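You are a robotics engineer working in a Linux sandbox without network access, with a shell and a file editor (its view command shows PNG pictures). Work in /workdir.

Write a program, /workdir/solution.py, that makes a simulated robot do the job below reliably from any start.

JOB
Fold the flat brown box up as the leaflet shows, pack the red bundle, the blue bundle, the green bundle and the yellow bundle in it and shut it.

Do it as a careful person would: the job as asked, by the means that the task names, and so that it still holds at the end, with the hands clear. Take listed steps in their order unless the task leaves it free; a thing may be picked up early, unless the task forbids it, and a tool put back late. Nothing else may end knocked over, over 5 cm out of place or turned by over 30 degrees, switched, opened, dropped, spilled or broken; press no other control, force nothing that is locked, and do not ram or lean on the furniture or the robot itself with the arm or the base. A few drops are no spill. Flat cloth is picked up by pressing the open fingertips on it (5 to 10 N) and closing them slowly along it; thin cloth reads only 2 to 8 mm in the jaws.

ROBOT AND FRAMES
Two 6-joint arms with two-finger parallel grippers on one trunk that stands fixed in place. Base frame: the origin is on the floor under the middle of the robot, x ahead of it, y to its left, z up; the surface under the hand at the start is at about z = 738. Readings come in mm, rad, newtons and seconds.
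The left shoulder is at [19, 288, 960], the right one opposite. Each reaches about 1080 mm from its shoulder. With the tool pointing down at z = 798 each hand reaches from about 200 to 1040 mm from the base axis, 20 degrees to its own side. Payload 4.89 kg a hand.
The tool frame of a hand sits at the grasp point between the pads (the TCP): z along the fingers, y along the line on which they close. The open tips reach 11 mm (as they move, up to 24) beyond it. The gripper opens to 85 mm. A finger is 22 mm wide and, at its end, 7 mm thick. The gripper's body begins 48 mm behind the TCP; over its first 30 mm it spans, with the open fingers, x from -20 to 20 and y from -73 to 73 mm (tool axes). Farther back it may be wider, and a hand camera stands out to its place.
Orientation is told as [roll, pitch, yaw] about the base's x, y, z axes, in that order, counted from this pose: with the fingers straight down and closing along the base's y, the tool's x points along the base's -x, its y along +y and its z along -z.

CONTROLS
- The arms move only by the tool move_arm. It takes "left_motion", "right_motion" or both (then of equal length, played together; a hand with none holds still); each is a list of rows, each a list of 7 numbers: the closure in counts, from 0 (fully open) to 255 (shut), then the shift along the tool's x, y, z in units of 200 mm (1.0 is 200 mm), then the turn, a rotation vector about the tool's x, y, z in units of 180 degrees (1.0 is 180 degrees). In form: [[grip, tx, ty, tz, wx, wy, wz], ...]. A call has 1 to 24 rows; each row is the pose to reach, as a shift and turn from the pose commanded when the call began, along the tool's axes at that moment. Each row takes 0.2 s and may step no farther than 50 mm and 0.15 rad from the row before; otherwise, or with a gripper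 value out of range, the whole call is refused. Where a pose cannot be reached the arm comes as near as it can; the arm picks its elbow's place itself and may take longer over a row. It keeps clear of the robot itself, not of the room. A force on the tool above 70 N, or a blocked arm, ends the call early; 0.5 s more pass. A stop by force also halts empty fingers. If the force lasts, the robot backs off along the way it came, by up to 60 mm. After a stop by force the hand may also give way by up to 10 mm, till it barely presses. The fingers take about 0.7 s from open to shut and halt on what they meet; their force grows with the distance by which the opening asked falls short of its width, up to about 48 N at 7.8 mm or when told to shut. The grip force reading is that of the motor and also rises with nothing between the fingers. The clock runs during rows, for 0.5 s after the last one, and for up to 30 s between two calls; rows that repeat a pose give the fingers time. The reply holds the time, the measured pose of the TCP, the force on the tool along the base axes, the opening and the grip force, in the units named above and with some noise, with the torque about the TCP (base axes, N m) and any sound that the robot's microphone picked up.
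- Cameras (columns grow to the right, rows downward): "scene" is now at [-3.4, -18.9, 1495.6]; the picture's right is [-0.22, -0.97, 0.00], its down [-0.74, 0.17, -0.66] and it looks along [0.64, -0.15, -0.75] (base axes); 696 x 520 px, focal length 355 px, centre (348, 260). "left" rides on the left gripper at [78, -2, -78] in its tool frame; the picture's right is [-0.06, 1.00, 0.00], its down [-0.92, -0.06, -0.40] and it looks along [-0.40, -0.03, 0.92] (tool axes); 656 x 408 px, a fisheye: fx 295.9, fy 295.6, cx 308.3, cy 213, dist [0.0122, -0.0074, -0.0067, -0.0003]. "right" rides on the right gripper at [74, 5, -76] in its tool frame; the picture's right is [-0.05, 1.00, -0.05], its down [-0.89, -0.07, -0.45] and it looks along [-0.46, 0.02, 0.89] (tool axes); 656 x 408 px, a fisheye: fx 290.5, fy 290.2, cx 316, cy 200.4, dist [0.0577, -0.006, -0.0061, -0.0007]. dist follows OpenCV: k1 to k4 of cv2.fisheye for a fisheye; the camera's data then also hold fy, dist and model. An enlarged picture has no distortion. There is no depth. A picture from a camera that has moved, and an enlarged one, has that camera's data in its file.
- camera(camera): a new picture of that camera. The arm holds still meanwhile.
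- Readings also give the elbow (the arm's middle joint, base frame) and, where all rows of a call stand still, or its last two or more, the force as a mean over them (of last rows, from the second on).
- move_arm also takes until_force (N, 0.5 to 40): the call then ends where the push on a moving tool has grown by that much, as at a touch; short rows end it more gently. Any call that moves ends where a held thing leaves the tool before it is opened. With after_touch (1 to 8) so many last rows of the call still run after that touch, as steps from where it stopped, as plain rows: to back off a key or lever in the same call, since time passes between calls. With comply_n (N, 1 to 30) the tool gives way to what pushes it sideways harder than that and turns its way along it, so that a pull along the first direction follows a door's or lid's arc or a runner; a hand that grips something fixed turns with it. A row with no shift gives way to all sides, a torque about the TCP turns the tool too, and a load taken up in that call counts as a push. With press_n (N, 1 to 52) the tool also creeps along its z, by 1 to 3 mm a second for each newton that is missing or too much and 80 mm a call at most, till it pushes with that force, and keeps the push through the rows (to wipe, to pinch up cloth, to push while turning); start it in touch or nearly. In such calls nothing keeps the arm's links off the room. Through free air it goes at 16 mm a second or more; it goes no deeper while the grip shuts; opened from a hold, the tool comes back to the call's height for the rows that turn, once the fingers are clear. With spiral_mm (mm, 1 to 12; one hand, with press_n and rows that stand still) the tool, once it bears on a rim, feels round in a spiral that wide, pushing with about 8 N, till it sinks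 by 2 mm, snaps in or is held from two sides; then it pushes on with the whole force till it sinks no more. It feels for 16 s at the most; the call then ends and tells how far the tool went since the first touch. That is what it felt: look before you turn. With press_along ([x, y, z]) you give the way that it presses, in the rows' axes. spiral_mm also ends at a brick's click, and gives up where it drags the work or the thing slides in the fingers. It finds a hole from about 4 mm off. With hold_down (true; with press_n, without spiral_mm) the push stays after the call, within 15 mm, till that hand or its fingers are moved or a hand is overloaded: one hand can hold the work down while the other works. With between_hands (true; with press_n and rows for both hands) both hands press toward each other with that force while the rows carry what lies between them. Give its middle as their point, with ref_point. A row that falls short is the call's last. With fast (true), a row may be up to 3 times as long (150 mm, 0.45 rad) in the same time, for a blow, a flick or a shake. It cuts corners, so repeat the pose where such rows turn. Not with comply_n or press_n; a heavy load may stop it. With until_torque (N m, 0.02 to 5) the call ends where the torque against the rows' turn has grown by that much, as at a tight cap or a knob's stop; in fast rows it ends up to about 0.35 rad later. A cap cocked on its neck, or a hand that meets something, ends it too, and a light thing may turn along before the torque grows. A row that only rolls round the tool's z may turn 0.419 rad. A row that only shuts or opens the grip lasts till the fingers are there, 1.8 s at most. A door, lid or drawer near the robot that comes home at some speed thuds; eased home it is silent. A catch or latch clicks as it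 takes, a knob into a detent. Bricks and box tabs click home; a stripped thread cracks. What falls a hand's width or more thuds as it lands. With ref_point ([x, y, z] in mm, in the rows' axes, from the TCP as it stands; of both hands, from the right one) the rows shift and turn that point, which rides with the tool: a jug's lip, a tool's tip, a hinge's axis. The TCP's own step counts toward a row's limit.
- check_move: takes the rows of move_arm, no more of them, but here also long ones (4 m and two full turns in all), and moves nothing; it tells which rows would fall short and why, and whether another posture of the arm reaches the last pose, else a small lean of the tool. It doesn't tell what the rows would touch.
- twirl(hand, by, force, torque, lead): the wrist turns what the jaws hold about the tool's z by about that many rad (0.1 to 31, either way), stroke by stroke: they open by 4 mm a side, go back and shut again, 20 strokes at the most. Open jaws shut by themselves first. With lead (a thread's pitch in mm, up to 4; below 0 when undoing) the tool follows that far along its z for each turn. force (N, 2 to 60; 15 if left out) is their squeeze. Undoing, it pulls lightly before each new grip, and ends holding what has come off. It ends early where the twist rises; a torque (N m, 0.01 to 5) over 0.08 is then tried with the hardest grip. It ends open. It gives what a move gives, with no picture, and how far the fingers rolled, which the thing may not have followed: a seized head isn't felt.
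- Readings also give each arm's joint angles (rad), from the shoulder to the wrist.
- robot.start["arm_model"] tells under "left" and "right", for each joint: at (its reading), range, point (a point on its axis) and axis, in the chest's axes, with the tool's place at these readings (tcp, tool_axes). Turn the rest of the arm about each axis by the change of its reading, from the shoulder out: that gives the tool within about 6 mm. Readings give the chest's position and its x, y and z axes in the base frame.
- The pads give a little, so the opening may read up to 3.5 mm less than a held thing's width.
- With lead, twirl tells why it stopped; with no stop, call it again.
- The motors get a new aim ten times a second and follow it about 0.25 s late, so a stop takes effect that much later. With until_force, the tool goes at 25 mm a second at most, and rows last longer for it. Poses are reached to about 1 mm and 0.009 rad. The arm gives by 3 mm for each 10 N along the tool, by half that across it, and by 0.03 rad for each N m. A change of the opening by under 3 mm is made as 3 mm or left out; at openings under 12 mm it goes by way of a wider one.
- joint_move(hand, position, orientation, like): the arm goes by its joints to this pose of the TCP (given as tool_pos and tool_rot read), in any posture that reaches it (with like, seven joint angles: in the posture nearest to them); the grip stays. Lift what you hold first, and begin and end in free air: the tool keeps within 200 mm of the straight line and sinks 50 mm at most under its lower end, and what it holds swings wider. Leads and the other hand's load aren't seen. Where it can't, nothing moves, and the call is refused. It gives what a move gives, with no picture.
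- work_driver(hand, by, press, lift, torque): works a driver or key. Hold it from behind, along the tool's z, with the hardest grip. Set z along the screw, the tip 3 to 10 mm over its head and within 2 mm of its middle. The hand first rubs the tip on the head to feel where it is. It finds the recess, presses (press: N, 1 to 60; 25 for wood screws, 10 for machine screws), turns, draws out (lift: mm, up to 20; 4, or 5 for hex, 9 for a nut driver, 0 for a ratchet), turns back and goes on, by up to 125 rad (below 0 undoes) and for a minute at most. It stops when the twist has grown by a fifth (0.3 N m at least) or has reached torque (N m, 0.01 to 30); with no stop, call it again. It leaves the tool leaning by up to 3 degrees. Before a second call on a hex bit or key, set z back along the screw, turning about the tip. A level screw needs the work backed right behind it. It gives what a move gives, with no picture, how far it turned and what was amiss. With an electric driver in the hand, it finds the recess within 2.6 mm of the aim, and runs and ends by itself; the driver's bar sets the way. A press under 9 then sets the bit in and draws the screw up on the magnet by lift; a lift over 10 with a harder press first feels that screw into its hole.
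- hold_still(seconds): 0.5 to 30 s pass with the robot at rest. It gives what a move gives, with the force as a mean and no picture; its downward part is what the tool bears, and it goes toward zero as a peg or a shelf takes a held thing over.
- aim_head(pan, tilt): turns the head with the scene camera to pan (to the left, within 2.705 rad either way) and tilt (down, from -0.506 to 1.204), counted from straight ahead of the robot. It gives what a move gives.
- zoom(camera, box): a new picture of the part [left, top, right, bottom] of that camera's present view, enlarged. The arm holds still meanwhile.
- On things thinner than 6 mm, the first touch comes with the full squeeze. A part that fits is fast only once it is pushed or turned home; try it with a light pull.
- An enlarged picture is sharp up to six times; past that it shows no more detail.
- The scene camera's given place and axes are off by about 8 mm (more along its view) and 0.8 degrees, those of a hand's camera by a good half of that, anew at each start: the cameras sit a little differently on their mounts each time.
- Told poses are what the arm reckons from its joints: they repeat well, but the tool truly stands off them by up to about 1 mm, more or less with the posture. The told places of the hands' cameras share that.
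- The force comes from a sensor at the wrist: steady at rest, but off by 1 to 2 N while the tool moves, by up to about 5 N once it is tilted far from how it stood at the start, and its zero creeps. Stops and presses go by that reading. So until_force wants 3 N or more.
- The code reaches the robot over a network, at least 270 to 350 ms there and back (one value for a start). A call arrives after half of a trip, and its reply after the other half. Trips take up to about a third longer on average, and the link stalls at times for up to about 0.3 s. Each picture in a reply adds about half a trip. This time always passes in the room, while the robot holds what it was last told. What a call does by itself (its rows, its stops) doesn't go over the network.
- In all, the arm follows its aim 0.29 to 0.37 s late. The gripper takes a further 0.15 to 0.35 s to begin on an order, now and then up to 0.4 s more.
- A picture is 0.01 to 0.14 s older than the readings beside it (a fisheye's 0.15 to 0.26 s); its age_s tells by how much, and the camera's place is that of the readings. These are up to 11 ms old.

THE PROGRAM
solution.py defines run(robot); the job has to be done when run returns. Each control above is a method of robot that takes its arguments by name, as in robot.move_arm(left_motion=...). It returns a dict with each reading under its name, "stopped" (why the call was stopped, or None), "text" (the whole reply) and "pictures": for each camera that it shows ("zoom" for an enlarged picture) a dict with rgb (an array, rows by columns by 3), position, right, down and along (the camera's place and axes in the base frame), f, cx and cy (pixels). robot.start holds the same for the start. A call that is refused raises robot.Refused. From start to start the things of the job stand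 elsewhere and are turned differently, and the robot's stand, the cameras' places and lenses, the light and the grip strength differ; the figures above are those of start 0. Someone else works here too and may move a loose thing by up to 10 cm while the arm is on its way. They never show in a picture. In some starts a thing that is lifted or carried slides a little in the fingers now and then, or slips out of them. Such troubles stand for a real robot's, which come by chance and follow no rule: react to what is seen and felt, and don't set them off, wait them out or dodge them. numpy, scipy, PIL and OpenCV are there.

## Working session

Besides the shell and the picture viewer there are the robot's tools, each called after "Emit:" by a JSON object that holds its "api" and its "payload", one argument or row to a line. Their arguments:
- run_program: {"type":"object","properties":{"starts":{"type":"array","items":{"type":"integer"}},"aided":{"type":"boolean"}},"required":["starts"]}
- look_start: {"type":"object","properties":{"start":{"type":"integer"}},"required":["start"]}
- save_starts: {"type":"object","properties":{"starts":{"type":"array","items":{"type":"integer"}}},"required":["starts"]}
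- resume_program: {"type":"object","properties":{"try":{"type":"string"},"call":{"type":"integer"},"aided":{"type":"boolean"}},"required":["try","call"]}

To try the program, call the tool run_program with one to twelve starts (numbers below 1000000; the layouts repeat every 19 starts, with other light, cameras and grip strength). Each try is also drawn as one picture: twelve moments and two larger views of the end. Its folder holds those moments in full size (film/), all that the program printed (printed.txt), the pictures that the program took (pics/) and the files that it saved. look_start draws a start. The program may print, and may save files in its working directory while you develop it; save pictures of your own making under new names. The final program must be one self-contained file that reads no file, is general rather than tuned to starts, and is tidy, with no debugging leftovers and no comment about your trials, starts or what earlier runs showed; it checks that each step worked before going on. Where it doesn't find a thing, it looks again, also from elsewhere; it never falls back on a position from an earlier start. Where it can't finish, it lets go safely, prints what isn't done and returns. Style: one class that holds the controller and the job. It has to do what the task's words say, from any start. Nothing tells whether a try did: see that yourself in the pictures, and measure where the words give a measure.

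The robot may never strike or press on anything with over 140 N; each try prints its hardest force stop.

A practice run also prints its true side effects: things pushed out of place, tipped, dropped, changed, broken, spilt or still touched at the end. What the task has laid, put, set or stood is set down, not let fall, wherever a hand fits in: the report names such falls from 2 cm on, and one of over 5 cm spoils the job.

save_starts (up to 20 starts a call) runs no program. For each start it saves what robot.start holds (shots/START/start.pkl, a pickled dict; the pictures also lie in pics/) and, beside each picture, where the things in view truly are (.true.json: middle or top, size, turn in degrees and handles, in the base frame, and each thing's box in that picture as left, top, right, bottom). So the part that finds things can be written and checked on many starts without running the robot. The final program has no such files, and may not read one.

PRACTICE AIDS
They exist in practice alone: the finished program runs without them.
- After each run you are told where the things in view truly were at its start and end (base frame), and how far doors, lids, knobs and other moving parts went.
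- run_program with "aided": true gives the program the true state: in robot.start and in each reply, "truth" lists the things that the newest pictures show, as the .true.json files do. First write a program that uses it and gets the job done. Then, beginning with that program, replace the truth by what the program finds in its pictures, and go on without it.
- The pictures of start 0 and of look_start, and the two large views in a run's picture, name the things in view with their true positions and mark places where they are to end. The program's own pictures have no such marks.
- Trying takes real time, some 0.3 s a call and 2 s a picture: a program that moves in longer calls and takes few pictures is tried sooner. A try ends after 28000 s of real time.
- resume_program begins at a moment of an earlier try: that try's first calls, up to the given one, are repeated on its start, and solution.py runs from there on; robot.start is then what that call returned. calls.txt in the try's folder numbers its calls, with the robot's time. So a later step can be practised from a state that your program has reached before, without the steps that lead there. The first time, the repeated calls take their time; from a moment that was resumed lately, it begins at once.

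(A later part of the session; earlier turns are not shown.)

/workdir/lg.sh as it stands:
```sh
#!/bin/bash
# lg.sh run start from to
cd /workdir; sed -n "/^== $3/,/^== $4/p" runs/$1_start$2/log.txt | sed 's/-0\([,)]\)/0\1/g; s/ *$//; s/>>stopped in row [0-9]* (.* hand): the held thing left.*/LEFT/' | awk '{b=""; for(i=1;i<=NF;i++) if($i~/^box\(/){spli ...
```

Emit:
{"api": "resume_program", "payload": {
  "try": "047_start2",
  "call": 94,
  "aided": true
}}

```text
start 2: the program ran to its end; ended at 295 s after 28 calls; force stops 0; side effects: flat box is still touched; picture: runs/050_start2/film.png
truly, at the start (base frame, mm): flat brown box middle [549.0, -45.0, 732.0], turned -7.0 degrees; red bundle middle [520.0, -274.0, 744.0], turned -94.0 degrees; flat brown box inside top [549.0, -43.0, 733.0], turned -7.0 degrees; blue bundle middle [361.0, -310.0, 744.0], turned -75.0 degrees; green bundle middle [495.0, -478.0, 744.0], turned 2.0 degrees; yellow bundle middle [461.0, -381.0, 744.0], turned -100.0 degrees; flat brown box back wall middle [562.0, 57.0, 732.0], turned to -0.0 degrees (shut 90.0, open 0.0); flat brown box right side middle [666.0, -60.0, 732.0], turned to 0.0 degrees (shut 90.0, open 0.0); flat brown box front wall middle [536.0, -148.0, 732.0], turned to -0.0 degrees (shut 90.0, open 0.0); flat brown box left side middle [432.0, -30.0, 732.0], turned to 0.0 degrees (shut 90.0, open 0.0); flat brown box right back ear middle [679.0, 41.0, 732.0], turned to 0.0 degrees (shut 90.0, open 0.0); flat brown box wall top middle [533.0, -172.0, 732.0], turned to -0.0 degrees (shut 90.0, open 0.0); flat brown box left back ear middle [445.0, 72.0, 732.0], turned to 0.0 degrees (shut 90.0, open 0.0); flat brown box right front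 ear middle [653.0, -165.0, 732.0], turned to -0.0 degrees (shut 90.0, open 0.0); flat brown box inner wall middle [530.0, -196.0, 732.0], turned to 0.0 degrees (shut 90.0, open 0.0); flat brown box left front ear middle [419.0, -135.0, 732.0], turned to -0.0 degrees (shut 90.0, open 0.0)
truly, at the end (base frame, mm): flat brown box middle [420.0, -28.0, 732.0], turned -9.0 degrees; red bundle middle [520.0, -274.0, 744.0], turned -94.0 degrees; flat brown box inside top [420.0, -27.0, 733.0], turned -9.0 degrees; blue bundle middle [361.0, -310.0, 744.0], turned -75.0 degrees; green bundle middle [495.0, -478.0, 744.0], turned 2.0 degrees; yellow bundle middle [461.0, -381.0, 744.0], turned -100.0 degrees; flat brown box inner wall middle [406.0, -116.0, 782.0], turned to 44.4 degrees (shut 90.0, open 0.0); flat brown box wall top middle [403.0, -135.0, 768.0], turned to 55.5 degrees (shut 90.0, open 0.0); flat brown box back wall middle [436.0, 74.0, 732.0], turned to 0.0 degrees (shut 90.0, open 0.0); flat brown box front wall middle [405.0, -122.0, 749.0], turned to 50.7 degrees (shut 90.0, open 0.0); flat brown box right back ear middle [504.0, 41.0, 754.0], turned to 81.4 degrees (shut 90.0, open 0.0); flat brown box left back ear middle [361.0, 64.0, 753.0], turned to 81.0 degrees (shut 90.0, open 0.0); flat brown box left front ear middle [339.0, -96.0, 753.0], turned to 87.4 degrees (shut 90.0, open 0.0); flat brown box right front ear middle [476.0, -118.0, 754.0], turned to 85.9 degrees (shut 90.0, open 0.0); flat brown box right side middle [515.0, -44.0, 753.0], turned to 88.6 degrees (shut 90.0, open 0.0); flat brown box left side middle [324.0, -13.0, 753.0], turned to 90.4 degrees (shut 90.0, open 0.0)
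truly, parts that move: flat brown box back wall turns from 90 (shut) to 0 (open) degrees: -0 at the start, -0 to 0.5 on the way, 0 at the end; flat brown box right side turns from 90 (shut) to 0 (open) degrees: 0 at the start, 0 to 90.7 on the way, 88.6 at the end; flat brown box front wall turns from 90 (shut) to 0 (open) degrees: -0 at the start, -0 to 90.8 on the way, 50.7 at the end; flat brown box left side turns from 90 (shut) to 0 (open) degrees: 0 at the start, 0 to 91 on the way, 90.4 at the end; flat brown box right back ear turns from 90 (shut) to 0 (open) degrees: 0 at the start, 0 to 81.4 on the way, 81.4 at the end; flat brown box wall top turns from 90 (shut) to 0 (open) degrees: -0 at the start, -0 to 97.9 on the way, 55.5 at the end; flat brown box left back ear turns from 90 (shut) to 0 (open) degrees: 0 at the start, 0 to 81 on the way, 81 at the end; flat brown box right front ear turns from 90 (shut) to 0 (open) degrees: -0 at the start, -0 to 94.3 on the way, 85.9 at the end
```

```bash
cd /workdir && ./lg.sh 050 2 fold_front xx | tail -n +16
```

```text
109 r(-1,-171,45)F(1,1,1)w34 iw=5 top=14 fw=50 nfe=84 ffe=83 
110 r(0,-73,56)F(0,-3,4)w34 iw=14 top=37 fw=91 nfe=93 ffe=93 
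111 r(1,-67,35)F(1,0,6)w35 top=93 fs=90 ns=90 
112 r(1,-70,24)F(-1,0,1)w23 top=98 iw=44  LEFT
113 r(1,-74,25)F(5,6,-5)w17 iw=60 fw=88 nfe=90 ffe=90 
114 r(1,-75,25)F(4,10,-6)w16 top=90 iw=71 
115 r(1,-75,25)F(3,9,-10)w16 
116 r(1,-75,26)F(4,8,-12)w16 top=88 iw=75 box(1.5,-0.3,-0.2)-0.5t1
117 r(1,-76,25)F(-3,3,15)w16 
118 r(1,-76,22)F(1,4,9)w17 top=84 iw=80 
119 r(0,-78,69)F(1,0,0)w29 iw=44 top=56 fw=52 nfe=88 ffe=86 
120 r(0,-78,54)F(0,0,1)w0 iw=48 top=61 
121 r(0,-77,45)F(-3,-3,27)w0 iw=55 top=67 ffe=89 
122 r(0,-78,69)F(0,0,0)w0 iw=44 top=56 ffe=86 
EXC ~~~~^^^
File "solution.py", line 715, in main
for n in ('fold_front','fold_back','fold_wings','raise_lid'): s.stage(n)
~~~~~~~^^^
File "solution.py", line 702, in stage
getattr(s, name)(*a)
~~~~~~~~~~~~~~~~^^^^
File "solution.py", line 586, in fold_front
raise self.Failed("the inner wall's tabs did not click into their slots")
<run_path>.BoxPacker.Failed: the inner wall's tabs did not click into their slots

END call 122 t 294.6 {'fs': 90, 'fbe': 81, 'ffe': 86, 'ns': 90, 'nbe': 81, 'nfe': 88, 'iw': 44, 'top': 56, 'fw': 52}
```

```bash
cd /workdir && ls && wc -l src/*.py && cat src/a_head.py src/b_control.py
```

```text
arm.py
build.py
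dev.py
ed.py
exp
last.sh
lg.sh
lib.py
mont.py
off.py
pics
res.sh
runs
shots
solution.py
src
start0
steps.py
survey
tmp
vis.py
   67 src/a_head.py
  134 src/b_control.py
  183 src/c_vision.py
   76 src/d_job.py
  187 src/e_fold.py
  647 total
"""Folds a flat mailer box, packs four bundles in it and shuts it.

Places are given in the box frame: the origin is on the table under the middle of the box's floor,
x points away from the robot, y toward the lid and z up. Lengths are in mm, angles in degrees.
"""
import re
from functools import partial

import cv2
import numpy as np
from scipy.optimize import least_squares
from scipy.spatial.transform import Rotation

X, Y, Z = np.eye(3)
FINGERS_DOWN = np.diag([-1.0, 1.0, -1.0])
HANDS = ("left", "right")
HUES = {"red": (355, 15), "blue": (228, 25), "green": (138, 35), "yellow": (50, 12)}
JAW_SPAN, PAD = 85.3, 6.5
STIFFNESS = 2.2

CARD = 3.0
HALF_WIDTH, HALF_DEPTH, WALL = 96.5, 81.5, 43.2
WALL_TOP, INNER_WALL = 6.9, 41.0
LID, HALF_LID, LIP = 152.8, 92.0, 35.0
FRONT = -78.0
FLAP_BEND = 98
FROM_EDGE = 112.0

# Edges of the half with x > 0, each with the card on its left.
EDGES = {
    "front": [[(0, -172.5), (33, -172.5)], [(38, -175.5), (68, -175.5)],
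              [(73, -172.5), (91, -172.5), (93.2, -138)]],
    "sides": [[(101, -134), (127.5, -134), (137.5, -114), (137.5, -81)], [(139.7, -76), (139.7, 76)],
              [(137.5, 81), (137.5, 108.3), (127.5, 128.6), (106, 128.6)]],
    "slots": [[(35, -77.4), (35, -72.3), (71, -72.3), (71, -77.4), (35, -77.4)]],
    "wings": [[(106, 137.5), (116, 149), (127, 170.5), (127, 258), (95, 270)]],
    "flap": [[(87, 279), (75, 312.7), (0, 312.7)]],
    "back": [[(96.5, 86), (96.5, 122)]],
    "lid": [[(93.5, 135), (93.5, 275)]],
    "tray": [[(0, -83), (96, -83)], [(98, -78), (98, 78)]],
}
OUTLINE = ("front", "sides", "wings", "flap")
FLAT = (*OUTLINE, "slots")


def vec(*values):
    return np.array(values, float)


def turn(axis, degrees):
    return Rotation.from_rotvec(np.radians(degrees) * axis).as_matrix()


def cos(degrees):
    return np.cos(np.radians(degrees))


def sin(degrees):
    return np.sin(np.radians(degrees))


class BoxPacker:
    """The controller and the job."""

    class Failed(Exception):
        """A step did not work."""

    def __init__(self, robot):
        self.robot = robot
        self.reading = dict(robot.start)
        self.goal = {hand: (*self.pose(hand), self.closure(self.width(hand))) for hand in HANDS}
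        self.mounts = {camera: np.zeros(6) for camera in (*HANDS, "scene")}
        self.centre, self.yaw, self.axes = vec(600, 0, 738), 0.0, np.eye(3)
        self.corner, self.table_yaw = None, None
        self.bundles = {}
        self.clicks = 0

    # ------------------------------------------------------------------ arms

    def call(self, control, **arguments):
        reply = getattr(self.robot, control)(**arguments)
        self.reading.update(reply)
        self.clicks += sum(line.count("click") for line in reply["text"].splitlines() if "heard" in line)
        return reply

    def wait(self, seconds):
        self.call("hold_still", seconds=seconds)

    def pose(self, hand):
        angles = self.reading[hand + "_tool_rot"]
        return vec(*self.reading[hand + "_tool_pos"]), Rotation.from_euler("xyz", angles).as_matrix() @ FINGERS_DOWN

    def width(self, hand):
        return self.reading[hand + "_gripper_width"]

    def force(self, hand):
        return vec(*self.reading[hand + "_force"]) @ self.axes

    def tips(self, hand):
        place, axes = self.pose(hand)
        return self.local(place + axes[:, 2] * self.finger_reach(self.width(hand)))

    @staticmethod
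    def closure(width):
        return float(np.clip(255 * (1 - width / JAW_SPAN), 0, 255))

    @staticmethod
    def finger_reach(width):
        """How far the tips stand beyond the TCP; they swing on links as they open."""
        return np.sqrt(57.15 ** 2 - (width / 2 - 6.2) ** 2) - 32.81

    def aim(self, point, yaw, width=0, lean=0, roll=0, offset=(0, 0, 0), squeeze=0):
        """The pose that puts the place at this offset from the tips' middle on a point of the box frame.

        At yaw 0 the fingers close along y. Lean tips the hand toward -y, roll toward +x.
        """
        tilt = turn(X, lean) @ turn(Y, roll)
        axes = self.axes @ tilt @ turn(Z, yaw) @ FINGERS_DOWN
        place = self.world(point - tilt @ offset) - axes[:, 2] * self.finger_reach(width)
        return place, axes, self.closure(width - squeeze)

    def path(self, hand, poses, step):
        """The way through these poses, cut into steps that a row may take."""
        steps = [self.goal[hand]]
        for place, axes, grip in poses:
            start, start_axes, _ = steps[-1]
            spin = Rotation.from_matrix(start_axes.T @ axes).as_rotvec(degrees=True)
            count = int(np.ceil(max(np.linalg.norm(place - start) / step, np.linalg.norm(spin) / 8, 1)))
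            steps += [(start + (place - start) * k / count, start_axes @ turn(spin, k / count), grip)
                      for k in range(1, count + 1)]
        return steps[1:]

    def rows(self, hand, steps):
        start, start_axes, _ = self.goal[hand]
        return [[grip, *((place - start) @ start_axes / 200).tolist(),
                 *(Rotation.from_matrix(start_axes.T @ axes).as_rotvec() / np.pi).tolist()]
                for place, axes, grip in steps]

    def move(self, poses, step=40, **options):
        """Moves one hand or both through their poses. Returns whether a touch that was asked for ended it."""
        paths = {hand: self.path(hand, poses[hand], step) for hand in poses}
        length = max(map(len, paths.values()))
        done = 0
        while done < length:
            parts = {hand: (path + path[-1:] * length)[done:min(done + 24, length)] for hand, path in paths.items()}
            motions = {hand + "_motion": self.rows(hand, part) for hand, part in parts.items()}
            stopped = self.call("move_arm", **motions, **options)["stopped"]
            for hand, part in parts.items():
                self.goal[hand] = part[-1]
                if stopped or "press_n" in options:
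                    self.take_pose(hand)
            if not stopped:
                done += 24
            elif "left the tool" in stopped:
                done += max(1, int(re.search(r"\d+", stopped).group()))
            elif "as much as was asked" in stopped:
                return True
            else:
                raise self.Failed(stopped)
        return False

    def go(self, hand, poses, step=40, **options):
        return self.move({hand: poses}, step, **options)

    def take_pose(self, hand):
        self.goal[hand] = (*self.pose(hand), self.goal[hand][2])

    def travel(self, **poses):
        """A move that ends in free air, where the reading tells the pose that is commanded."""
        self.move({hand: way + way[-1:] for hand, way in poses.items()})
        for hand, way in poses.items():
            self.take_pose(hand)
            if np.linalg.norm(self.goal[hand][0] - way[-1][0]) > 30:
                raise self.Failed(f"the {hand} hand cannot get to its place")

    def shifted(self, hand, shift, width=None):
        place, axes, grip = self.goal[hand]
        return place + self.axes @ shift, axes, grip if width is None else self.closure(width)

    def lift(self, hand, height=90):
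        self.travel(**{hand: [self.shifted(hand, height * Z)]})

    def hold(self, hand, y, force=50, above=6):
        """Pins the card to the table, with the hand leaning away from the other one."""
        side = 1 if hand == "left" else -1
        spot = [self.aim((0, y, z), 90 * side, 40, -40 * side) for z in (110, 9 + above, 0)]
        self.travel(**{hand: spot[:1]})
        self.go(hand, spot[1:2], 20)
        if not self.go(hand, spot[2:], 3, until_force=4):
            raise self.Failed("the card is not under the hand")
        down = -Z @ self.goal[hand][1]
        self.go(hand, [self.goal[hand]] * 3, press_n=force, hold_down=True, press_along=down.tolist())

    def park(self):
        """Takes both hands up, out of the head's view of the table."""
        ways = {}
        for hand, y in (("left", 330), ("right", -290)):
            place, axes, grip = self.goal[hand]
            ways[hand] = [(vec(*place[:2], max(place[2], 1050)), axes, grip), (vec(490, y, 1150), FINGERS_DOWN, 0.0)]
        self.travel(**ways)
```

```bash
cd /workdir && cat src/c_vision.py src/d_job.py
```

```text
    # ------------------------------------------------------------------ pictures

    def picture(self, camera):
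        shot = self.call("camera", camera=camera)["pictures"][camera]
        return self.prepare(shot, camera)

    def close_up(self, wide, points):
        """An enlarged picture from the head that takes these points in."""
        pixels = np.clip(self.project(wide, points), 0, wide["warmth"].shape[::-1])
        box = [int(value) for value in (*pixels.min(axis=0), *pixels.max(axis=0))]
        return self.prepare(self.call("zoom", camera="scene", box=box)["pictures"]["zoom"], "scene")

    @staticmethod
    def prepare(shot, camera):
        """Adds the picture's warmth, log(red / blue): it tells card from table in any shade."""
        smooth = cv2.GaussianBlur(np.asarray(shot["rgb"], np.float32), (0, 0), 0.8) + 6
        return dict(shot, camera=camera, smooth=smooth, warmth=np.log(smooth[..., 0] / smooth[..., 2]),
                    axes=np.array([shot["right"], shot["down"], shot["along"]], float).T)

    def eye(self, shot, mount=None):
        """Place and axes of the camera, with its mounting error taken out."""
        mount = self.mounts[shot["camera"]] if mount is None else mount
        axes = shot["axes"]
        return vec(*shot["position"]) + axes @ mount[:3], axes @ turn(mount[3:], 1)

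    def project(self, shot, points, mount=None):
        place, axes = self.eye(shot, mount)
        rays = (points - place) @ axes
        if shot.get("model") == "fisheye":
            radius = np.hypot(rays[..., 0], rays[..., 1]) + 1e-9
            angle = np.minimum(np.arctan2(radius, rays[..., 2]), 1.45)
            scale = angle * np.polyval([*shot["dist"][::-1], 1], angle ** 2) / radius
        else:
            scale = 1 / np.maximum(rays[..., 2], 1)
        focal = vec(shot["f"], shot.get("fy", shot["f"]))
        return rays[..., :2] * scale[..., None] * focal + (shot["cx"], shot["cy"])

    @staticmethod
    def sample(image, pixels):
        """The image at these pixels; NaN outside it."""
        pixels = pixels.astype(np.float32)
        return cv2.remap(image, pixels[..., 0], pixels[..., 1], cv2.INTER_LINEAR, borderValue=(np.nan,) * 3)

    @staticmethod
    def grid(middle, half_x, half_y, pitch):
        xs, ys = (pitch * np.arange(-(half // pitch), half // pitch + 1) for half in (half_x, half_y))
        return middle + xs[:, None, None] * X + ys[None, :, None] * Y

    # ------------------------------------------------------------------ finding the box

    def rim(self, shot, parts, pitch):
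        """Points along the named edges as the camera sees them against the table, and their normals."""
        points, normals = [], []
        for part in parts:
            height = WALL + CARD / 2 if part == "tray" else CARD
            for line in EDGES[part]:
                corners = [vec(x, y, height) for x, y in line]
                for start, end in zip(corners, corners[1:]):
                    length = np.linalg.norm(end - start)
                    count = round(length / pitch)
                    points += [start + (end - start) * (k + 0.5) / count for k in range(count)]
                    normals += [np.cross(end - start, Z) / length] * count
        points, normals = (np.vstack([half, half * vec(-1, 1, 1)]) for half in (points, normals))
        points[:, 2] *= np.sum((points - self.local(self.eye(shot)[0])) * normals, axis=1) > 0
        return points, normals

    def search_box(self, shot, parts, reach, swing, pitch):
        """Tries the outline at places and yaws round the present guess; returns the share that fits."""
        points, normals = self.rim(shot, parts, 20)
        centres = self.grid(self.centre, *reach, pitch).reshape(-1, 1, 3)
        best = (-1,)
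        for yaw in self.yaw + np.arange(-swing, swing + 1, 3):
            inside, outside = (
                self.sample(shot["warmth"], self.project(shot, centres + (points + k * normals) @ turn(Z, yaw).T))
                for k in (-pitch, pitch))
            step = np.nan_to_num(inside - outside)
            fit = np.mean(np.clip(step / 0.15, 0, 1) * (step < 0.9), axis=1)
            best = max(best, (fit.max(), yaw, fit.argmax()))
        self.place_box(centres[best[2], 0], best[1])
        return best[0]

    def find_edges(self, shot, parts, reach):
        """Looks for the card's rim within reach of where it is expected."""
        points, normals = self.rim(shot, parts, 4)
        pixels = self.project(shot, self.world(points))
        along = self.project(shot, self.world(points + np.cross(Z, normals))) - pixels
        across = along[:, ::-1] * (1, -1) / np.linalg.norm(along, axis=1)[:, None]
        scale = np.sum((self.project(shot, self.world(points + normals)) - pixels) * across, axis=1)
        across *= np.sign(scale)[:, None]
        offsets = np.arange(-40, 40.1, 0.5)
        lines = pixels[:, None] + offsets[None, :, None] * across[:, None]
        warmth = self.sample(shot["warmth"], lines)
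        light = self.sample(shot["smooth"], lines)[..., 1]
        step = np.nan_to_num(np.roll(warmth, 3, axis=1) - np.roll(warmth, -3, axis=1))
        darkest = np.maximum(0.6 * np.roll(light, 6, axis=1), 0.33 * np.percentile(shot["smooth"][..., 1], 80))
        on_table = np.roll(light, -6, axis=1) > darkest
        near = np.abs(offsets) <= np.clip(reach * np.abs(scale), 2, 36)[:, None]
        peak = np.clip((step * (on_table & near & (step < 0.9))).argmax(axis=1), 1, len(offsets) - 2)
        before, top, after = (step[np.arange(len(points)), peak + k] for k in (-1, 0, 1))
        good = (top > 0.1) & (top >= before) & (top > after) & (peak > 1)
        shift = offsets[peak] + 0.25 * (after - before) / np.maximum(2 * top - before - after, 1e-6)
        return points[good], (pixels + shift[:, None] * across)[good], across[good]

    def fit_box(self, shots, parts, reaches=(7, 4, 2), calibrate=()):
        """Fits the box's place, and the mounts of the named cameras, to the edges in the pictures.

        Returns for each picture how many edge points agree.
        """
        guess = vec(*self.centre[:2], self.yaw)

        def misses(values):
            mounts = dict(zip(calibrate, values[3:].reshape(-1, 6)))
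            centre, axes = vec(*values[:2], self.centre[2]), turn(Z, values[2])
            return [np.sum((self.project(shot, centre + points @ axes.T, mounts.get(shot["camera"])) - pixels)
                           * across, axis=1) for shot, (points, pixels, across) in zip(shots, seen)]

        def cost(values):
            doubts = values[3:].reshape(-1, 6) / (4, 4, 7, 0.4, 0.4, 0.4)
            return np.concatenate([(values[:3] - guess) / (5, 5, 1), doubts.ravel(), *misses(values)])

        values = np.concatenate([guess, *(self.mounts[camera] for camera in calibrate)])
        for reach in reaches:
            seen = [self.find_edges(shot, parts, reach) for shot in shots]
            values = least_squares(cost, values, loss="cauchy", f_scale=reach / 2, x_scale="jac").x
            self.place_box(vec(*values[:2], self.centre[2]), values[2])
            self.mounts.update(zip(calibrate, values[3:].reshape(-1, 6)))
        return [int(np.sum(np.abs(miss) < 2)) for miss in misses(values)]

    def track(self, parts, hands=HANDS):
        """Follows the small shifts of the box while it is worked on."""
        return sum(self.fit_box([self.picture(hand) for hand in hands], parts))

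    def place_box(self, centre, yaw):
        self.centre, self.yaw, self.axes = centre, yaw, turn(Z, yaw)

    def world(self, points):
        return self.centre + np.asarray(points, float) @ self.axes.T

    def local(self, points):
        return (points - self.centre) @ self.axes

    # ------------------------------------------------------------------ finding the table and the bundles

    def table_colour(self, shot):
        """The colour of the bright, pale part of what lies round the box."""
        colours = self.sample(shot["smooth"], self.project(shot, self.world(self.grid(-200 * Y, 220, 420, 10))))
        colours = colours[np.isfinite(colours[..., 0])]
        blue = colours[:, 2]
        return np.median(colours[blue >= np.percentile(blue, 70)], axis=0)

    def find_table(self, shot):
        """The corner of the table's near edge and right end, and the table's yaw."""
        ratio = shot["smooth"] / self.table_colour(shot)
        tint = np.log(ratio.max(axis=2) / ratio.min(axis=2))
        likeness = np.minimum(ratio[..., 1], 1) * np.exp(-(tint / 0.3) ** 2)
        cells = self.grid(vec(0, 0, 0), 400, 1000, 4)
        best = (-1,)
        for yaw in np.arange(-30, 30.1, 0.5):
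            top = self.sample(likeness, self.project(shot, self.centre + cells @ turn(Z, yaw).T))
            rise = np.nansum(top[4:100] - top[:96], axis=1)
            row = int(rise.argmax()) + 2
            strip = top[row + 5:row + 120]
            column = int(np.nansum(strip[:, 4:180] - strip[:, :176], axis=0).argmax()) + 2
            best = max(best, (rise.max(), yaw, row, column))
        return self.centre + turn(Z, best[1]) @ cells[best[2:]], best[1]

    def find_bundles(self, shot):
        """Middle and heading of each bundle whose sleeve the picture shows on the table."""
        pitch = 1.5
        cells = self.corner + self.grid(vec(295, 480, 13), 290, 475, pitch) @ turn(Z, self.table_yaw).T
        top = self.sample(shot["smooth"], self.project(shot, cells)) / self.table_colour(shot)
        hue, saturation, value = cv2.split(cv2.cvtColor(np.nan_to_num(top), cv2.COLOR_RGB2HSV))
        found = {}
        for colour, (middle, spread) in HUES.items():
            mask = (np.abs((hue - middle + 180) % 360 - 180) < spread) & (saturation > 0.42) & (value > 0.15)
            mask = cv2.morphologyEx(mask.astype(np.float32), cv2.MORPH_OPEN, np.ones((3, 3)))
            peak = np.unravel_index(cv2.GaussianBlur(mask, (0, 0), 25 / pitch).argmax(), mask.shape)
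            sleeve = cells[(mask > 0) & (np.linalg.norm(cells - cells[peak], axis=2) < 50), :2]
            if len(sleeve) * pitch ** 2 > 100:
                centre, sides, angle = cv2.minAreaRect(sleeve.astype(np.float32))
                found[colour] = vec(*centre, self.centre[2]), angle + 90 * (sides[0] < sides[1])
        return found

    # ------------------------------------------------------------------ laying the flat box ready

    def survey(self):
        """Finds the flat box, the table and the bundles with the head's camera."""
        self.park()
        for pan in (-0.1, -0.4, 0.25):
            self.call("aim_head", pan=pan, tilt=0.9)
            wide = self.picture("scene")
            self.place_box(vec(580, 0, self.centre[2]), 0.0)
            if self.search_box(wide, OUTLINE, (260, 450), 90, 8) > 0.45:
                self.fit_box([wide], OUTLINE, (12, 6, 3))
                self.corner, self.table_yaw = self.find_table(wide)
                self.survey_bundles(wide)
                return
        raise self.Failed("the flat box is not to be seen")

    def survey_bundles(self, wide):
        area = self.grid(vec(300, 400, 0), 330, 430, 10).reshape(-1, 3)
        self.bundles = self.find_bundles(self.close_up(wide, self.corner + area @ turn(Z, self.table_yaw).T))

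    def work_place(self):
        """A place along the table's near edge, clear of the leaflet behind and of the bundles beside it."""
        axes = turn(Z, self.table_yaw)
        along = max((self.centre - self.corner) @ axes[:, 1], 560)
        for middle, heading in self.bundles.values():
            for end in (-55, 55):
                x, y, _ = (middle + end * turn(Z, heading)[:, 0] - self.corner) @ axes
                if x < FROM_EDGE + 200:
                    along = max(along, y + (225 if x < FROM_EDGE + 115 else 170))
        return self.corner + axes @ (FROM_EDGE, along, 0)

    def drag(self, centre, yaw):
        """Slides the flat box there under the open fingertips."""
        spot = partial(self.aim, yaw=0, width=80)
        self.travel(left=[spot((0, 60, 300)), spot((0, 60, 30))])
        if not self.go("left", [spot((0, 60, -20))], 4, until_force=4):
            raise self.Failed("the table is not where it was seen")
        height = self.tips("left")[2]
        self.go("left", [spot((0, 60, height - 2))] * 3, press_n=10)
        self.place_box(centre, yaw)
        self.go("left", [spot((0, 60, self.tips("left")[2]))] * 2, 8, press_n=10)
        self.lift("left")
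        self.centre = self.centre + (height - CARD) * Z

    def calibrate(self):
        """Looks at the flat box from several sides to learn where it lies and how the hand cameras sit."""
        def views(hand, *spots):
            for spot in spots:
                self.travel(**{hand: [self.aim(*spot)]})
                yield self.picture(hand)

        self.go("left", [self.aim((0, 170, 280), 0)])
        shots = list(views("left", ((0, 170, 170), -90), ((0, 190, 130), 0), ((0, 0, 130), 0)))
        self.go("left", [self.aim((0, 0, 28), 0)], 20)
        self.go("left", [self.aim((0, 0, -20), 0)], 3, until_force=4)
        self.centre = seen = self.centre + (self.tips("left")[2] - CARD) * Z
        self.travel(left=[self.aim((0, 0, 100), 0), self.aim((0, 330, 220), -90)])
        self.go("right", [self.aim((0, -130, 280), 0)])
        shots += views("right", ((0, -130, 130), 0), ((0, 90, 130), 0), ((0, -20, 100), -90, 40, 40))
        self.search_box(shots[0], OUTLINE, (60, 60), 6, 5)
        agreed = self.fit_box(shots, FLAT, (12, 6, 3, 2), HANDS)
        self.corner = self.corner + self.centre - seen
        return min(agreed) > 60

    def lay_ready(self):
        for attempt in range(7):
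            self.mounts.update({hand: np.zeros(6) for hand in HANDS})
            self.survey()
            place = self.work_place()
            slack = 1 + attempt / 4
            if np.linalg.norm(place - self.centre) > 7 * slack or abs(self.table_yaw - self.yaw) > 2 * slack:
                self.drag(place, self.table_yaw)
            elif self.calibrate():
                return
        raise self.Failed("the flat box does not come to lie where it can be folded")
```

```bash
cd /workdir && cat src/e_fold.py; cat dev.py; cat build.py; cat exp/m2.py exp/m3.py; cat lg.sh res.sh ed.py
```

```text
    # ------------------------------------------------------------------ folding

    def pry(self, hand, hinge, out, length, yaw, push, top):
        """Breaks a crease: the backs of the shut fingers press on the panel's edge and carry it up."""
        def at(reach, height):
            return self.aim(hinge + reach * out + height * Z, yaw, offset=-PAD * out)

        self.travel(**{hand: [at(length + 6, 70), at(length + 6, 7)]})
        idle = self.force(hand)
        depth = push / STIFFNESS
        self.go(hand, [at(length + 4, 0), at(length, -0.5)] + [at(length - depth, -1)] * 3, 4)
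        depth += np.clip((push - (self.force(hand) - idle) @ out) / STIFFNESS, -3, 4)
        self.go(hand, [at(length * cos(a) - depth * (1 - a / 130), (length - 3) * sin(a) - 1)
                       for a in (0, *np.linspace(0, top, 6))], 9)
        self.wait(2)
        self.go(hand, [at(length * cos(top), length * sin(top)), at(length + 8, length * sin(top) - 3)], 7)

    def look_at_lid(self, x, parts):
        self.travel(left=[self.shifted("left", max(85 - self.tips("left")[2], 0) * Z), self.aim((x, 215, 125), -90)])
        self.track(parts, ["left"])

    def fold_over(self, hinge, out, length, top):
        """Bends a lifted panel past upright with the left hand, so that it springs back to upright."""
        width = length + 13

        def at(angle, radius, rise=0):
            up = radius * sin(angle) + CARD / 2 * (1 - cos(angle)) + rise
            point = hinge + out * (radius * cos(angle) + CARD / 2 * sin(angle)) + up * Z
            return self.aim(point, -90, width, roll=4 * out[0], offset=out * width / 2)

        self.go("left", [at(0, length + 7, 85)] * 2)
        self.go("left", [at(0, length + 7, 2.5)], 20)
        way = [at(0, length - 5, 2.5), at(30, length - 3, -length / 4)]
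        way += [at(a, length - 1, -length / 4) for a in (45, 60, 75)]
        way += [at(a, length - 8) for a in (*range(90, top, 15), top, top)]
        self.go("left", way, 8)
        self.wait(7)
        way = [at(a, length - 8) for a in range(top - 20, 90, -20)]
        self.go("left", way + [at(75, length - 3, -6), at(65, length, -8)], 14)

    def fold_sides(self):
        self.hold("right", -5)
        for side in (1, -1):
            hinge = vec(HALF_WIDTH * side, 35, 0)
            self.look_at_lid(50 * side, ("wings", "flap"))
            self.pry("left", hinge, side * X, WALL, -90, 20, 55)
            self.look_at_lid(50 * side, ("wings", "flap"))
            self.fold_over(hinge, side * X, WALL, 159)

    def fold_ear(self, hand, side, end):
        """Sweeps an ear inward round the end of its side wall, with the fingers astride that wall."""
        def at(x, y, z=22, width=42):
            return self.aim((side * (x + width / 2), end * y, z), -90, width)

        self.travel(**{hand: [at(100, 115, 80, 0), at(150, 130, 70, 0), at(150, 130, 20, 0)]})
        self.go(hand, [at(140, 116, 20, 0), at(128, 115, 20, 0), at(100, 114, 20), at(80, 108), at(73, 96), at(73, 88)], 10)
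        self.go(hand, [at(73, 66), at(73, 60, width=28)] + [at(76, 48, width=24)] * 3, 10)
        self.go(hand, [at(68, 60, 24), at(65, 75, 35), at(65, 80, 70), at(60, 110, 80)], 12)

    def set_upright(self, side):
        def at(x, z):
            return self.aim((side * (x - 21), -50, z), -90, 42)

        self.go("right", [at(116, 62), at(116, 30), at(100, 30), at(94, 30), at(94, 30), at(110, 30), at(110, 70)], 15)
        self.go("right", [self.aim((80 * side, -110, 80), -90, 42)])

    def fold_ears(self):
        self.look_at_lid(-50, ("wings", "flap"))
        for side in (-1, 1):
            self.fold_ear("left", side, 1)
        self.lift("right")
        self.travel(left=[self.aim((40, 130, 130), -90, 40), self.aim((20, 130, 130), 0, 40),
                          self.aim((0, 100, 130), 90, 40, -40)],
                    right=[self.aim((0, -170, 120), -90)])
        self.hold("left", 25)
        self.track(("front", "slots"))
        for side in (-1, 1):
            self.fold_ear("right", side, -1)
            self.set_upright(side)

    def fold_front(self):
        """Raises the front wall, rolls the inner wall over the ears and presses its tabs into the slots."""
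        def way(angle):
            return vec(0, -cos(angle), sin(angle))

        def on_inner(angle, bend, radius):
            return (vec(0, -HALF_DEPTH, CARD / 2) + WALL * way(angle) + WALL_TOP * way(angle + bend - min(30, bend / 2))
                    + (radius - WALL_TOP) * way(angle + bend) + CARD / 2 * way(angle + bend - 90))

        def lower(point, lean, width=34):
            return self.aim(point, 0, width, lean, offset=-width / 2 * Y)

        def upper(point, lean):
            return self.aim(point, 0, 34, lean, offset=(17 + PAD) * Y)

        go = partial(self.go, "right")
        self.travel(right=[self.aim((80, -130, 80), -90), self.aim((0, -180, 80), 0)])
        self.track(("front", "slots"), ["left"])
        self.pry("right", -(HALF_DEPTH + WALL) * Y, -Y, WALL_TOP + INNER_WALL, 0, 15, 45)
        self.travel(right=[lower((0, -200, 40), 15), lower((0, -190, 20), 30)])
        self.track(("slots",), ["left"])
        go([lower(point, 30) for point in ((0, -182, 8), (0, -175, 5.5), (0, -168, 6), on_inner(0, 35, 38))], 6)
        go([lower(on_inner(angle, bend, 38), 30) for angle, bend in ((8, 42), (20, 46))], 6)
        go([lower(on_inner(angle, bend, 38), 30) for angle, bend in ((35, 49), (50, 51))], 6)
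        go([lower(on_inner(angle, bend, 38), 30) for angle, bend in ((70, 53), (88, 55))], 6)
        self.wait(4)
        go([lower(point, 30) for point in ((0, -85, 85), (0, -110, 95), (0, -150, 90))]
           + [upper((0, -150, 90), 35), upper((0, -152, 58), 35)], 15)
        go([upper(on_inner(40, 15, 39), 35), upper(on_inner(60, 30, 39), 35), upper(on_inner(85, 45, 38), 35),
            upper(on_inner(88, 65, 38), 30)], 8)
        go([upper(on_inner(88, 90, 39), 20), lower((0, -85, 31), 5)], 5)
        go([lower((0, -84, 24), 0, 28), lower((0, -84, 21), 0, 23)] + [lower((0, -84, 20), 0, 23)] * 2, 3)
        height = self.tips("right")[2]
        go([lower((0, -83.5, height + 2), 0, 16)] * 3, 3)
        for rise in (3, 5, 7):
            go([self.aim((0, FRONT, height + rise), 0)] * 4, 5)
            if self.width("right") < 11:
                break
        go([self.aim((0, FRONT, height - 6), 0)] * 2, 3)
        go([self.aim((0, FRONT, height - 6), 0, 16)] * 4)
        go([self.aim((0, FRONT, height), 0, 30)] * 2 + [self.aim((0, FRONT, 70), 0, 30)], 25)
        self.travel(right=[self.aim((0, FRONT, 70), 0)] * 3 + [self.aim((0, FRONT, 54), 0)])
        go([self.aim((0, FRONT, 37), 0)] * 2, 3)
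        go([self.aim((0, FRONT, 70), 0)])
        if self.clicks < 2:
            raise self.Failed("the inner wall's tabs did not click into their slots")

    def fold_back(self):
        """Creases the back wall and the lid's flap. The right hand tips the box so that the left can take the flap."""
        front_foot, back_foot = vec(0, -HALF_DEPTH - CARD / 2, 0), vec(0, HALF_DEPTH, CARD / 2)

        def tipped(point, tilt):
            return front_foot + turn(X, tilt) @ (point - front_foot)

        def at_wall(tilt, width=0, height=22):
            return self.aim(tipped(vec(0, FRONT, height), tilt), 0, width, tilt)

        def at_flap(tilt, back, flap, width=0, radius=11):
            crease = back_foot + turn(X, back) @ ((WALL + LID) * Y)
            point = tipped(crease + turn(X, back + flap) @ (radius * Y), tilt)
            return self.aim(point, 0, width, tilt + back + flap - 90)

        self.lift("left")
        self.travel(left=[self.aim((0, 200, 200), 90, 40, -40), at_flap(30, 0, 0, 60, 90)], right=[at_wall(0, 30, 70)])
        self.go("right", [at_wall(0, 30)] * 2 + [at_wall(0)] * 4, 15)
        self.go("right", [at_wall(tilt) for tilt in range(3, 31, 3)])
        self.go("left", [at_flap(30, 0, 0, 60, 13)] * 2 + [at_flap(30, 0, 0)] * 5, 15)
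        back = np.arange(0, 91, 4.5)
        tilts = np.maximum(30 - back / 2, 0)
        self.move({"left": [at_flap(*angles, 0) for angles in zip(tilts, back)], "right": list(map(at_wall, tilts))})
        self.go("left", [at_flap(0, 90 * (1 - share), FLAP_BEND * share) for share in np.linspace(0, 1, 22)])
        self.wait(6)
        self.go("left", [at_flap(0, 0, flap) for flap in range(90, 59, -6)] + [at_flap(0, 0, 60, 16, 14)] * 4
                + [at_flap(0, 0, 60, 16, 80)], 15)
        self.go("right", [at_wall(0, 40)] * 4 + [at_wall(0, 40, 130)], 20)

    def fold_wings(self):
        self.travel(left=[self.aim((60, 300, 150), 0), self.aim((120, 280, 130), -90)],
                    right=[self.aim((0, -60, 140), -90, 40), self.aim((0, 0, 140), -90, 40, 40)])
        self.hold("right", 168, above=40)
        for side in (-1, 1):
            hinge = vec(HALF_LID * side, 220, 0)
            self.look_at_lid(50, ("wings", "back"))
            self.pry("left", hinge, side * X, LIP, -90, 18, 55)
            self.look_at_lid(50, ("wings", "back"))
            self.fold_over(hinge, side * X, LIP, 170)
        self.lift("left", 60)

    def raise_lid(self):
        """Lifts the lid by a wing and bends the back wall upright, so that it stays half raised."""
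        foot = vec(0, HALF_DEPTH, CARD / 2)

        def at(angle, width, above=0):
            point = foot + turn(X, angle) @ (vec(1.5 - HALF_LID, 225, 16 + above) - foot)
            return self.aim(point, 90, width, angle - 50, 3)

        self.travel(left=[self.aim((40, 290, 130), -90, 30), self.aim((0, 300, 140), 0, 30),
                          self.aim((-40, 300, 130), 90, 30, -25), at(0, 30, 60), at(0, 30)])
        self.go("left", [at(0, 0)] * 4)
        self.lift("right", 120)
        self.hold("right", 15, 25, above=30)
        self.go("left", [at(angle, 0) for angle in range(6, 91, 6)])
        self.wait(4)
        self.go("left", [at(angle, 0) for angle in range(84, 53, -6)] + [at(54, 30)] * 4 + [at(54, 30, 50)])
        self.travel(left=[self.aim((-60, 170, 260), 90, 30), self.aim((0, 300, 260), 90, 40, -40)])
        self.lift("right", 120)


import json, pickle, traceback
np.set_printoptions(precision=1, suppress=True, linewidth=200)
_log = open('log.txt', 'w')
def log(*a): _log.write(' '.join(map(str, a)) + '\n'); _log.flush()
def fmt(v, d=0): return '(' + ','.join(f'{x:.{d}f}' for x in v) + ')'
SHORT = {'right side':'fs','left side':'ns','right front ear':'ffe','left front ear':'nfe','right back ear':'fbe','left back ear':'nbe','front wall':'fw','wall top':'top','inner wall':'iw','back wall':'bw','lid':'lid','lid flap':'flap','right lid wing':'fwing','left lid wing':'nwing'}
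class Dev(BoxPacker):
    def __init__(s, robot):
        s.n = 0; s.T = {}; s.ang = {}; s.fresh = set(); s.shots = []; s.tf = None
        super().__init__(robot); s.note(robot.start)
    def note(s, r):
        s.fresh = set(); o = ''
        for t in r.get('truth') or []:
            n = t['name'].replace('flat brown box ', ''); old = s.T.get(n); s.T[n] = t; s.fresh.add(n)
            if n in SHORT and abs(t['now'] - s.ang.get(SHORT[n], 0)) >= 2: s.ang[SHORT[n]] = round(t['now']); o += f' {SHORT[n]}={t["now"]:.0f}'
            if ('bundle' in n or n == 'leaflet') and old and np.linalg.norm(np.subtract(old['centre'], t['centre'])) > 2: o += f' {n.split()[0]}{fmt(s.local(vec(*t["centre"])))}'
        s.tf = s.true_frame()
        return o
    def true_frame(s):
        if 'flat brown box' not in s.fresh: return None
        M = {'right side': (96.5, 0), 'left side': (-96.5, 0), 'front wall': (0, -81.5), 'back wall': (0, 81.5)}
        A = [(0, 0)]; B = [s.T['flat brown box']['centre'][:2]]
        for n, m in M.items():
            if n in s.fresh: A.append(m); B.append(s.T[n]['pivot'][:2])
        if 'lid' in s.fresh and abs(s.ang.get('bw', 0)) < 3 and abs(s.ang.get('lid', 0)) < 3:
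            A += [(0, 124.6), (0, 201)]; B += [s.T['lid']['pivot'][:2], s.T['lid']['centre'][:2]]
        if len(A) < 3: return vec(*B[0], s.T['flat brown box']['foot_top_z'][0]), s.T['flat brown box']['yaw']
        A = np.array(A) @ [1, 1j]; B = np.array(B) @ [1, 1j]
        e = np.vdot(A - A.mean(), B - B.mean()); e /= abs(e); c = B.mean() - e * A.mean()
        return vec(c.real, c.imag, s.T['flat brown box']['foot_top_z'][0]), np.degrees(np.angle(e))
    def err(s):
        return f' box{fmt(s.local(s.tf[0]),1)}{s.tf[1]-s.yaw:+.1f}' + (f't{s.T["flat brown box"]["tilt"]}' if s.T['flat brown box']['tilt'] else '') if s.tf else ''
    def call(s, control, **k):
        s.n += 1; r = super().call(control, **k); o = s.note(r)
        if control in ('move_arm', 'hold_still'):
            if control == 'move_arm': s.hs = [h for h in HANDS if h + '_motion' in k]
            x = [l for l in r['text'].split('\n') if not l.startswith(('time_s', 'left_', 'right_', 'chest', 'head', 'left joints allow', 'right joints allow', 'stopped in', 'stops so far'))]
            st = r['stopped'] or ''
            log(f' {s.n}', *[f'{h[0]}{fmt(s.tips(h))}F{fmt(s.force(h))}w{s.width(h):.0f}' for h in s.hs], o + s.err(), 'touch' if 'as much' in st else ('>>' + st[:90] if st else ''), '>>' + ' / '.join(x)[:200] if x else '')
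        return r
    def prepare(s, shot, camera):
        s.shots.append(dict(n=s.n, shot=shot, camera=camera, state=s.state(), true=s.tf, ang=dict(s.ang), T={n: t for n, t in s.T.items() if 'bundle' in n}))
        return super().prepare(shot, camera)
    def fit_box(s, shots, parts, *a, **k):
        n = super().fit_box(shots, parts, *a, **k); log('  fit', [p['camera'][0] for p in shots], n, s.err()); return n
    def search_box(s, *a, **k):
        q = super().search_box(*a, **k); log(f'  search {q:.2f}', s.err()); return q
    def state(s):
        return pickle.dumps({k: getattr(s, k) for k in ('goal', 'mounts', 'centre', 'yaw', 'axes', 'corner', 'table_yaw', 'bundles', 'clicks', 'n', 'ang')})
    def snap(s, name, p=(0, 0, 40), half=170):
        if not hasattr(s, 'wide'): s.wide = s.picture('scene')
        z = s.close_up(s.wide, s.world(vec(*p) + half * np.array([X * .8, -X * .8, Y, -Y]))); cv2.imwrite(f's_{s.n:03d}{name}.png', z['rgb'][:, :, ::-1])
    def stage(s, name, *a):
        log('==', name, *a, 'call', s.n, 't', s.reading['time_s']); open(f'state_{s.n}.pkl', 'wb').write(s.state())
        getattr(s, name)(*a)
def run(robot):
    s = Dev(robot)
    try:
        for st in STATES:
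            d = pickle.loads(bytes.fromhex(st))
            if all(np.linalg.norm(d['goal'][h][0] - s.pose(h)[0]) < 15 for h in HANDS): s.__dict__.update(d); log('resumed'); break
        main(s)
    except Exception: log('EXC', traceback.format_exc()[-500:])
    log('END call', s.n, 't', s.reading['time_s'], s.ang); open(f'state_{s.n}.pkl', 'wb').write(s.state())
    pickle.dump(s.shots, open('shots.pkl', 'wb'))
"""build.py exp/NAME.py [state.pkl ...] -> dev solution.py ; build.py final -> final solution.py"""
import sys,glob
src=''.join(open(f).read() for f in sorted(glob.glob('/workdir/src/*.py'))).rstrip()+'\n'
if sys.argv[1]!='final':
    src+=open('/workdir/dev.py').read()+'STATES='+repr([open(f,'rb').read().hex() for f in sys.argv[2:]])+'\n'+open(sys.argv[1]).read()
compile(src,'solution.py','exec'); open('/workdir/solution.py','w').write(src)
def main(s):
    for n in ('lay_ready','fold_sides','fold_ears','fold_front','fold_back','fold_wings','raise_lid'): s.stage(n)
def main(s):
    for n in ('fold_front','fold_back','fold_wings','raise_lid'): s.stage(n)
#!/bin/bash
# lg.sh run start from to
cd /workdir; sed -n "/^== $3/,/^== $4/p" runs/$1_start$2/log.txt | sed 's/-0\([,)]\)/0\1/g; s/ *$//; s/>>stopped in row [0-9]* (.* hand): the held thing left.*/LEFT/' | awk '{b=""; for(i=1;i<=NF;i++) if($i~/^box\(/){split($i,a,/[(,)]/); if($1~/^[0-9]/ && (a[2]-x)^2+(a[3]-y)^2<1.3 && (a[5]-w)^2<0.3 && $i!~/t/) $i=""; else {x=a[2];y=a[3];w=a[5]}}; $1=$1; print}' | cut -c1-${5:-200}
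#!/bin/bash
cd /workdir; ./last.sh ${1:-220}; R=$(ls -d runs/* | tail -1); ls $R/s_*.png >/dev/null 2>&1 && python3 mont.py tmp/m.png ${2:-3} ${3:-0.6} $R/s_*.png; tail -1 $R/calls.txt | cut -c1-150
import glob
def sub(old,new,count=1):
    hits=[f for f in glob.glob('/workdir/src/*.py') if old in open(f).read()]
    assert len(hits)==1,(len(hits),old)
    s=open(hits[0]).read(); assert count==0 or s.count(old)==count,(s.count(old),old)
    open(hits[0],'w').write(s.replace(old,new))
def span(start,end,new):
    "replace from start up to (not including) end; end None = end of file"
    hits=[f for f in glob.glob('/workdir/src/*.py') if start in open(f).read()]
    assert len(hits)==1,(len(hits),start)
    s=open(hits[0]).read(); a=s.index(start); b=len(s) if end is None else s.index(end,a+1)
    open(hits[0],'w').write(s[:a]+new+s[b:])
```

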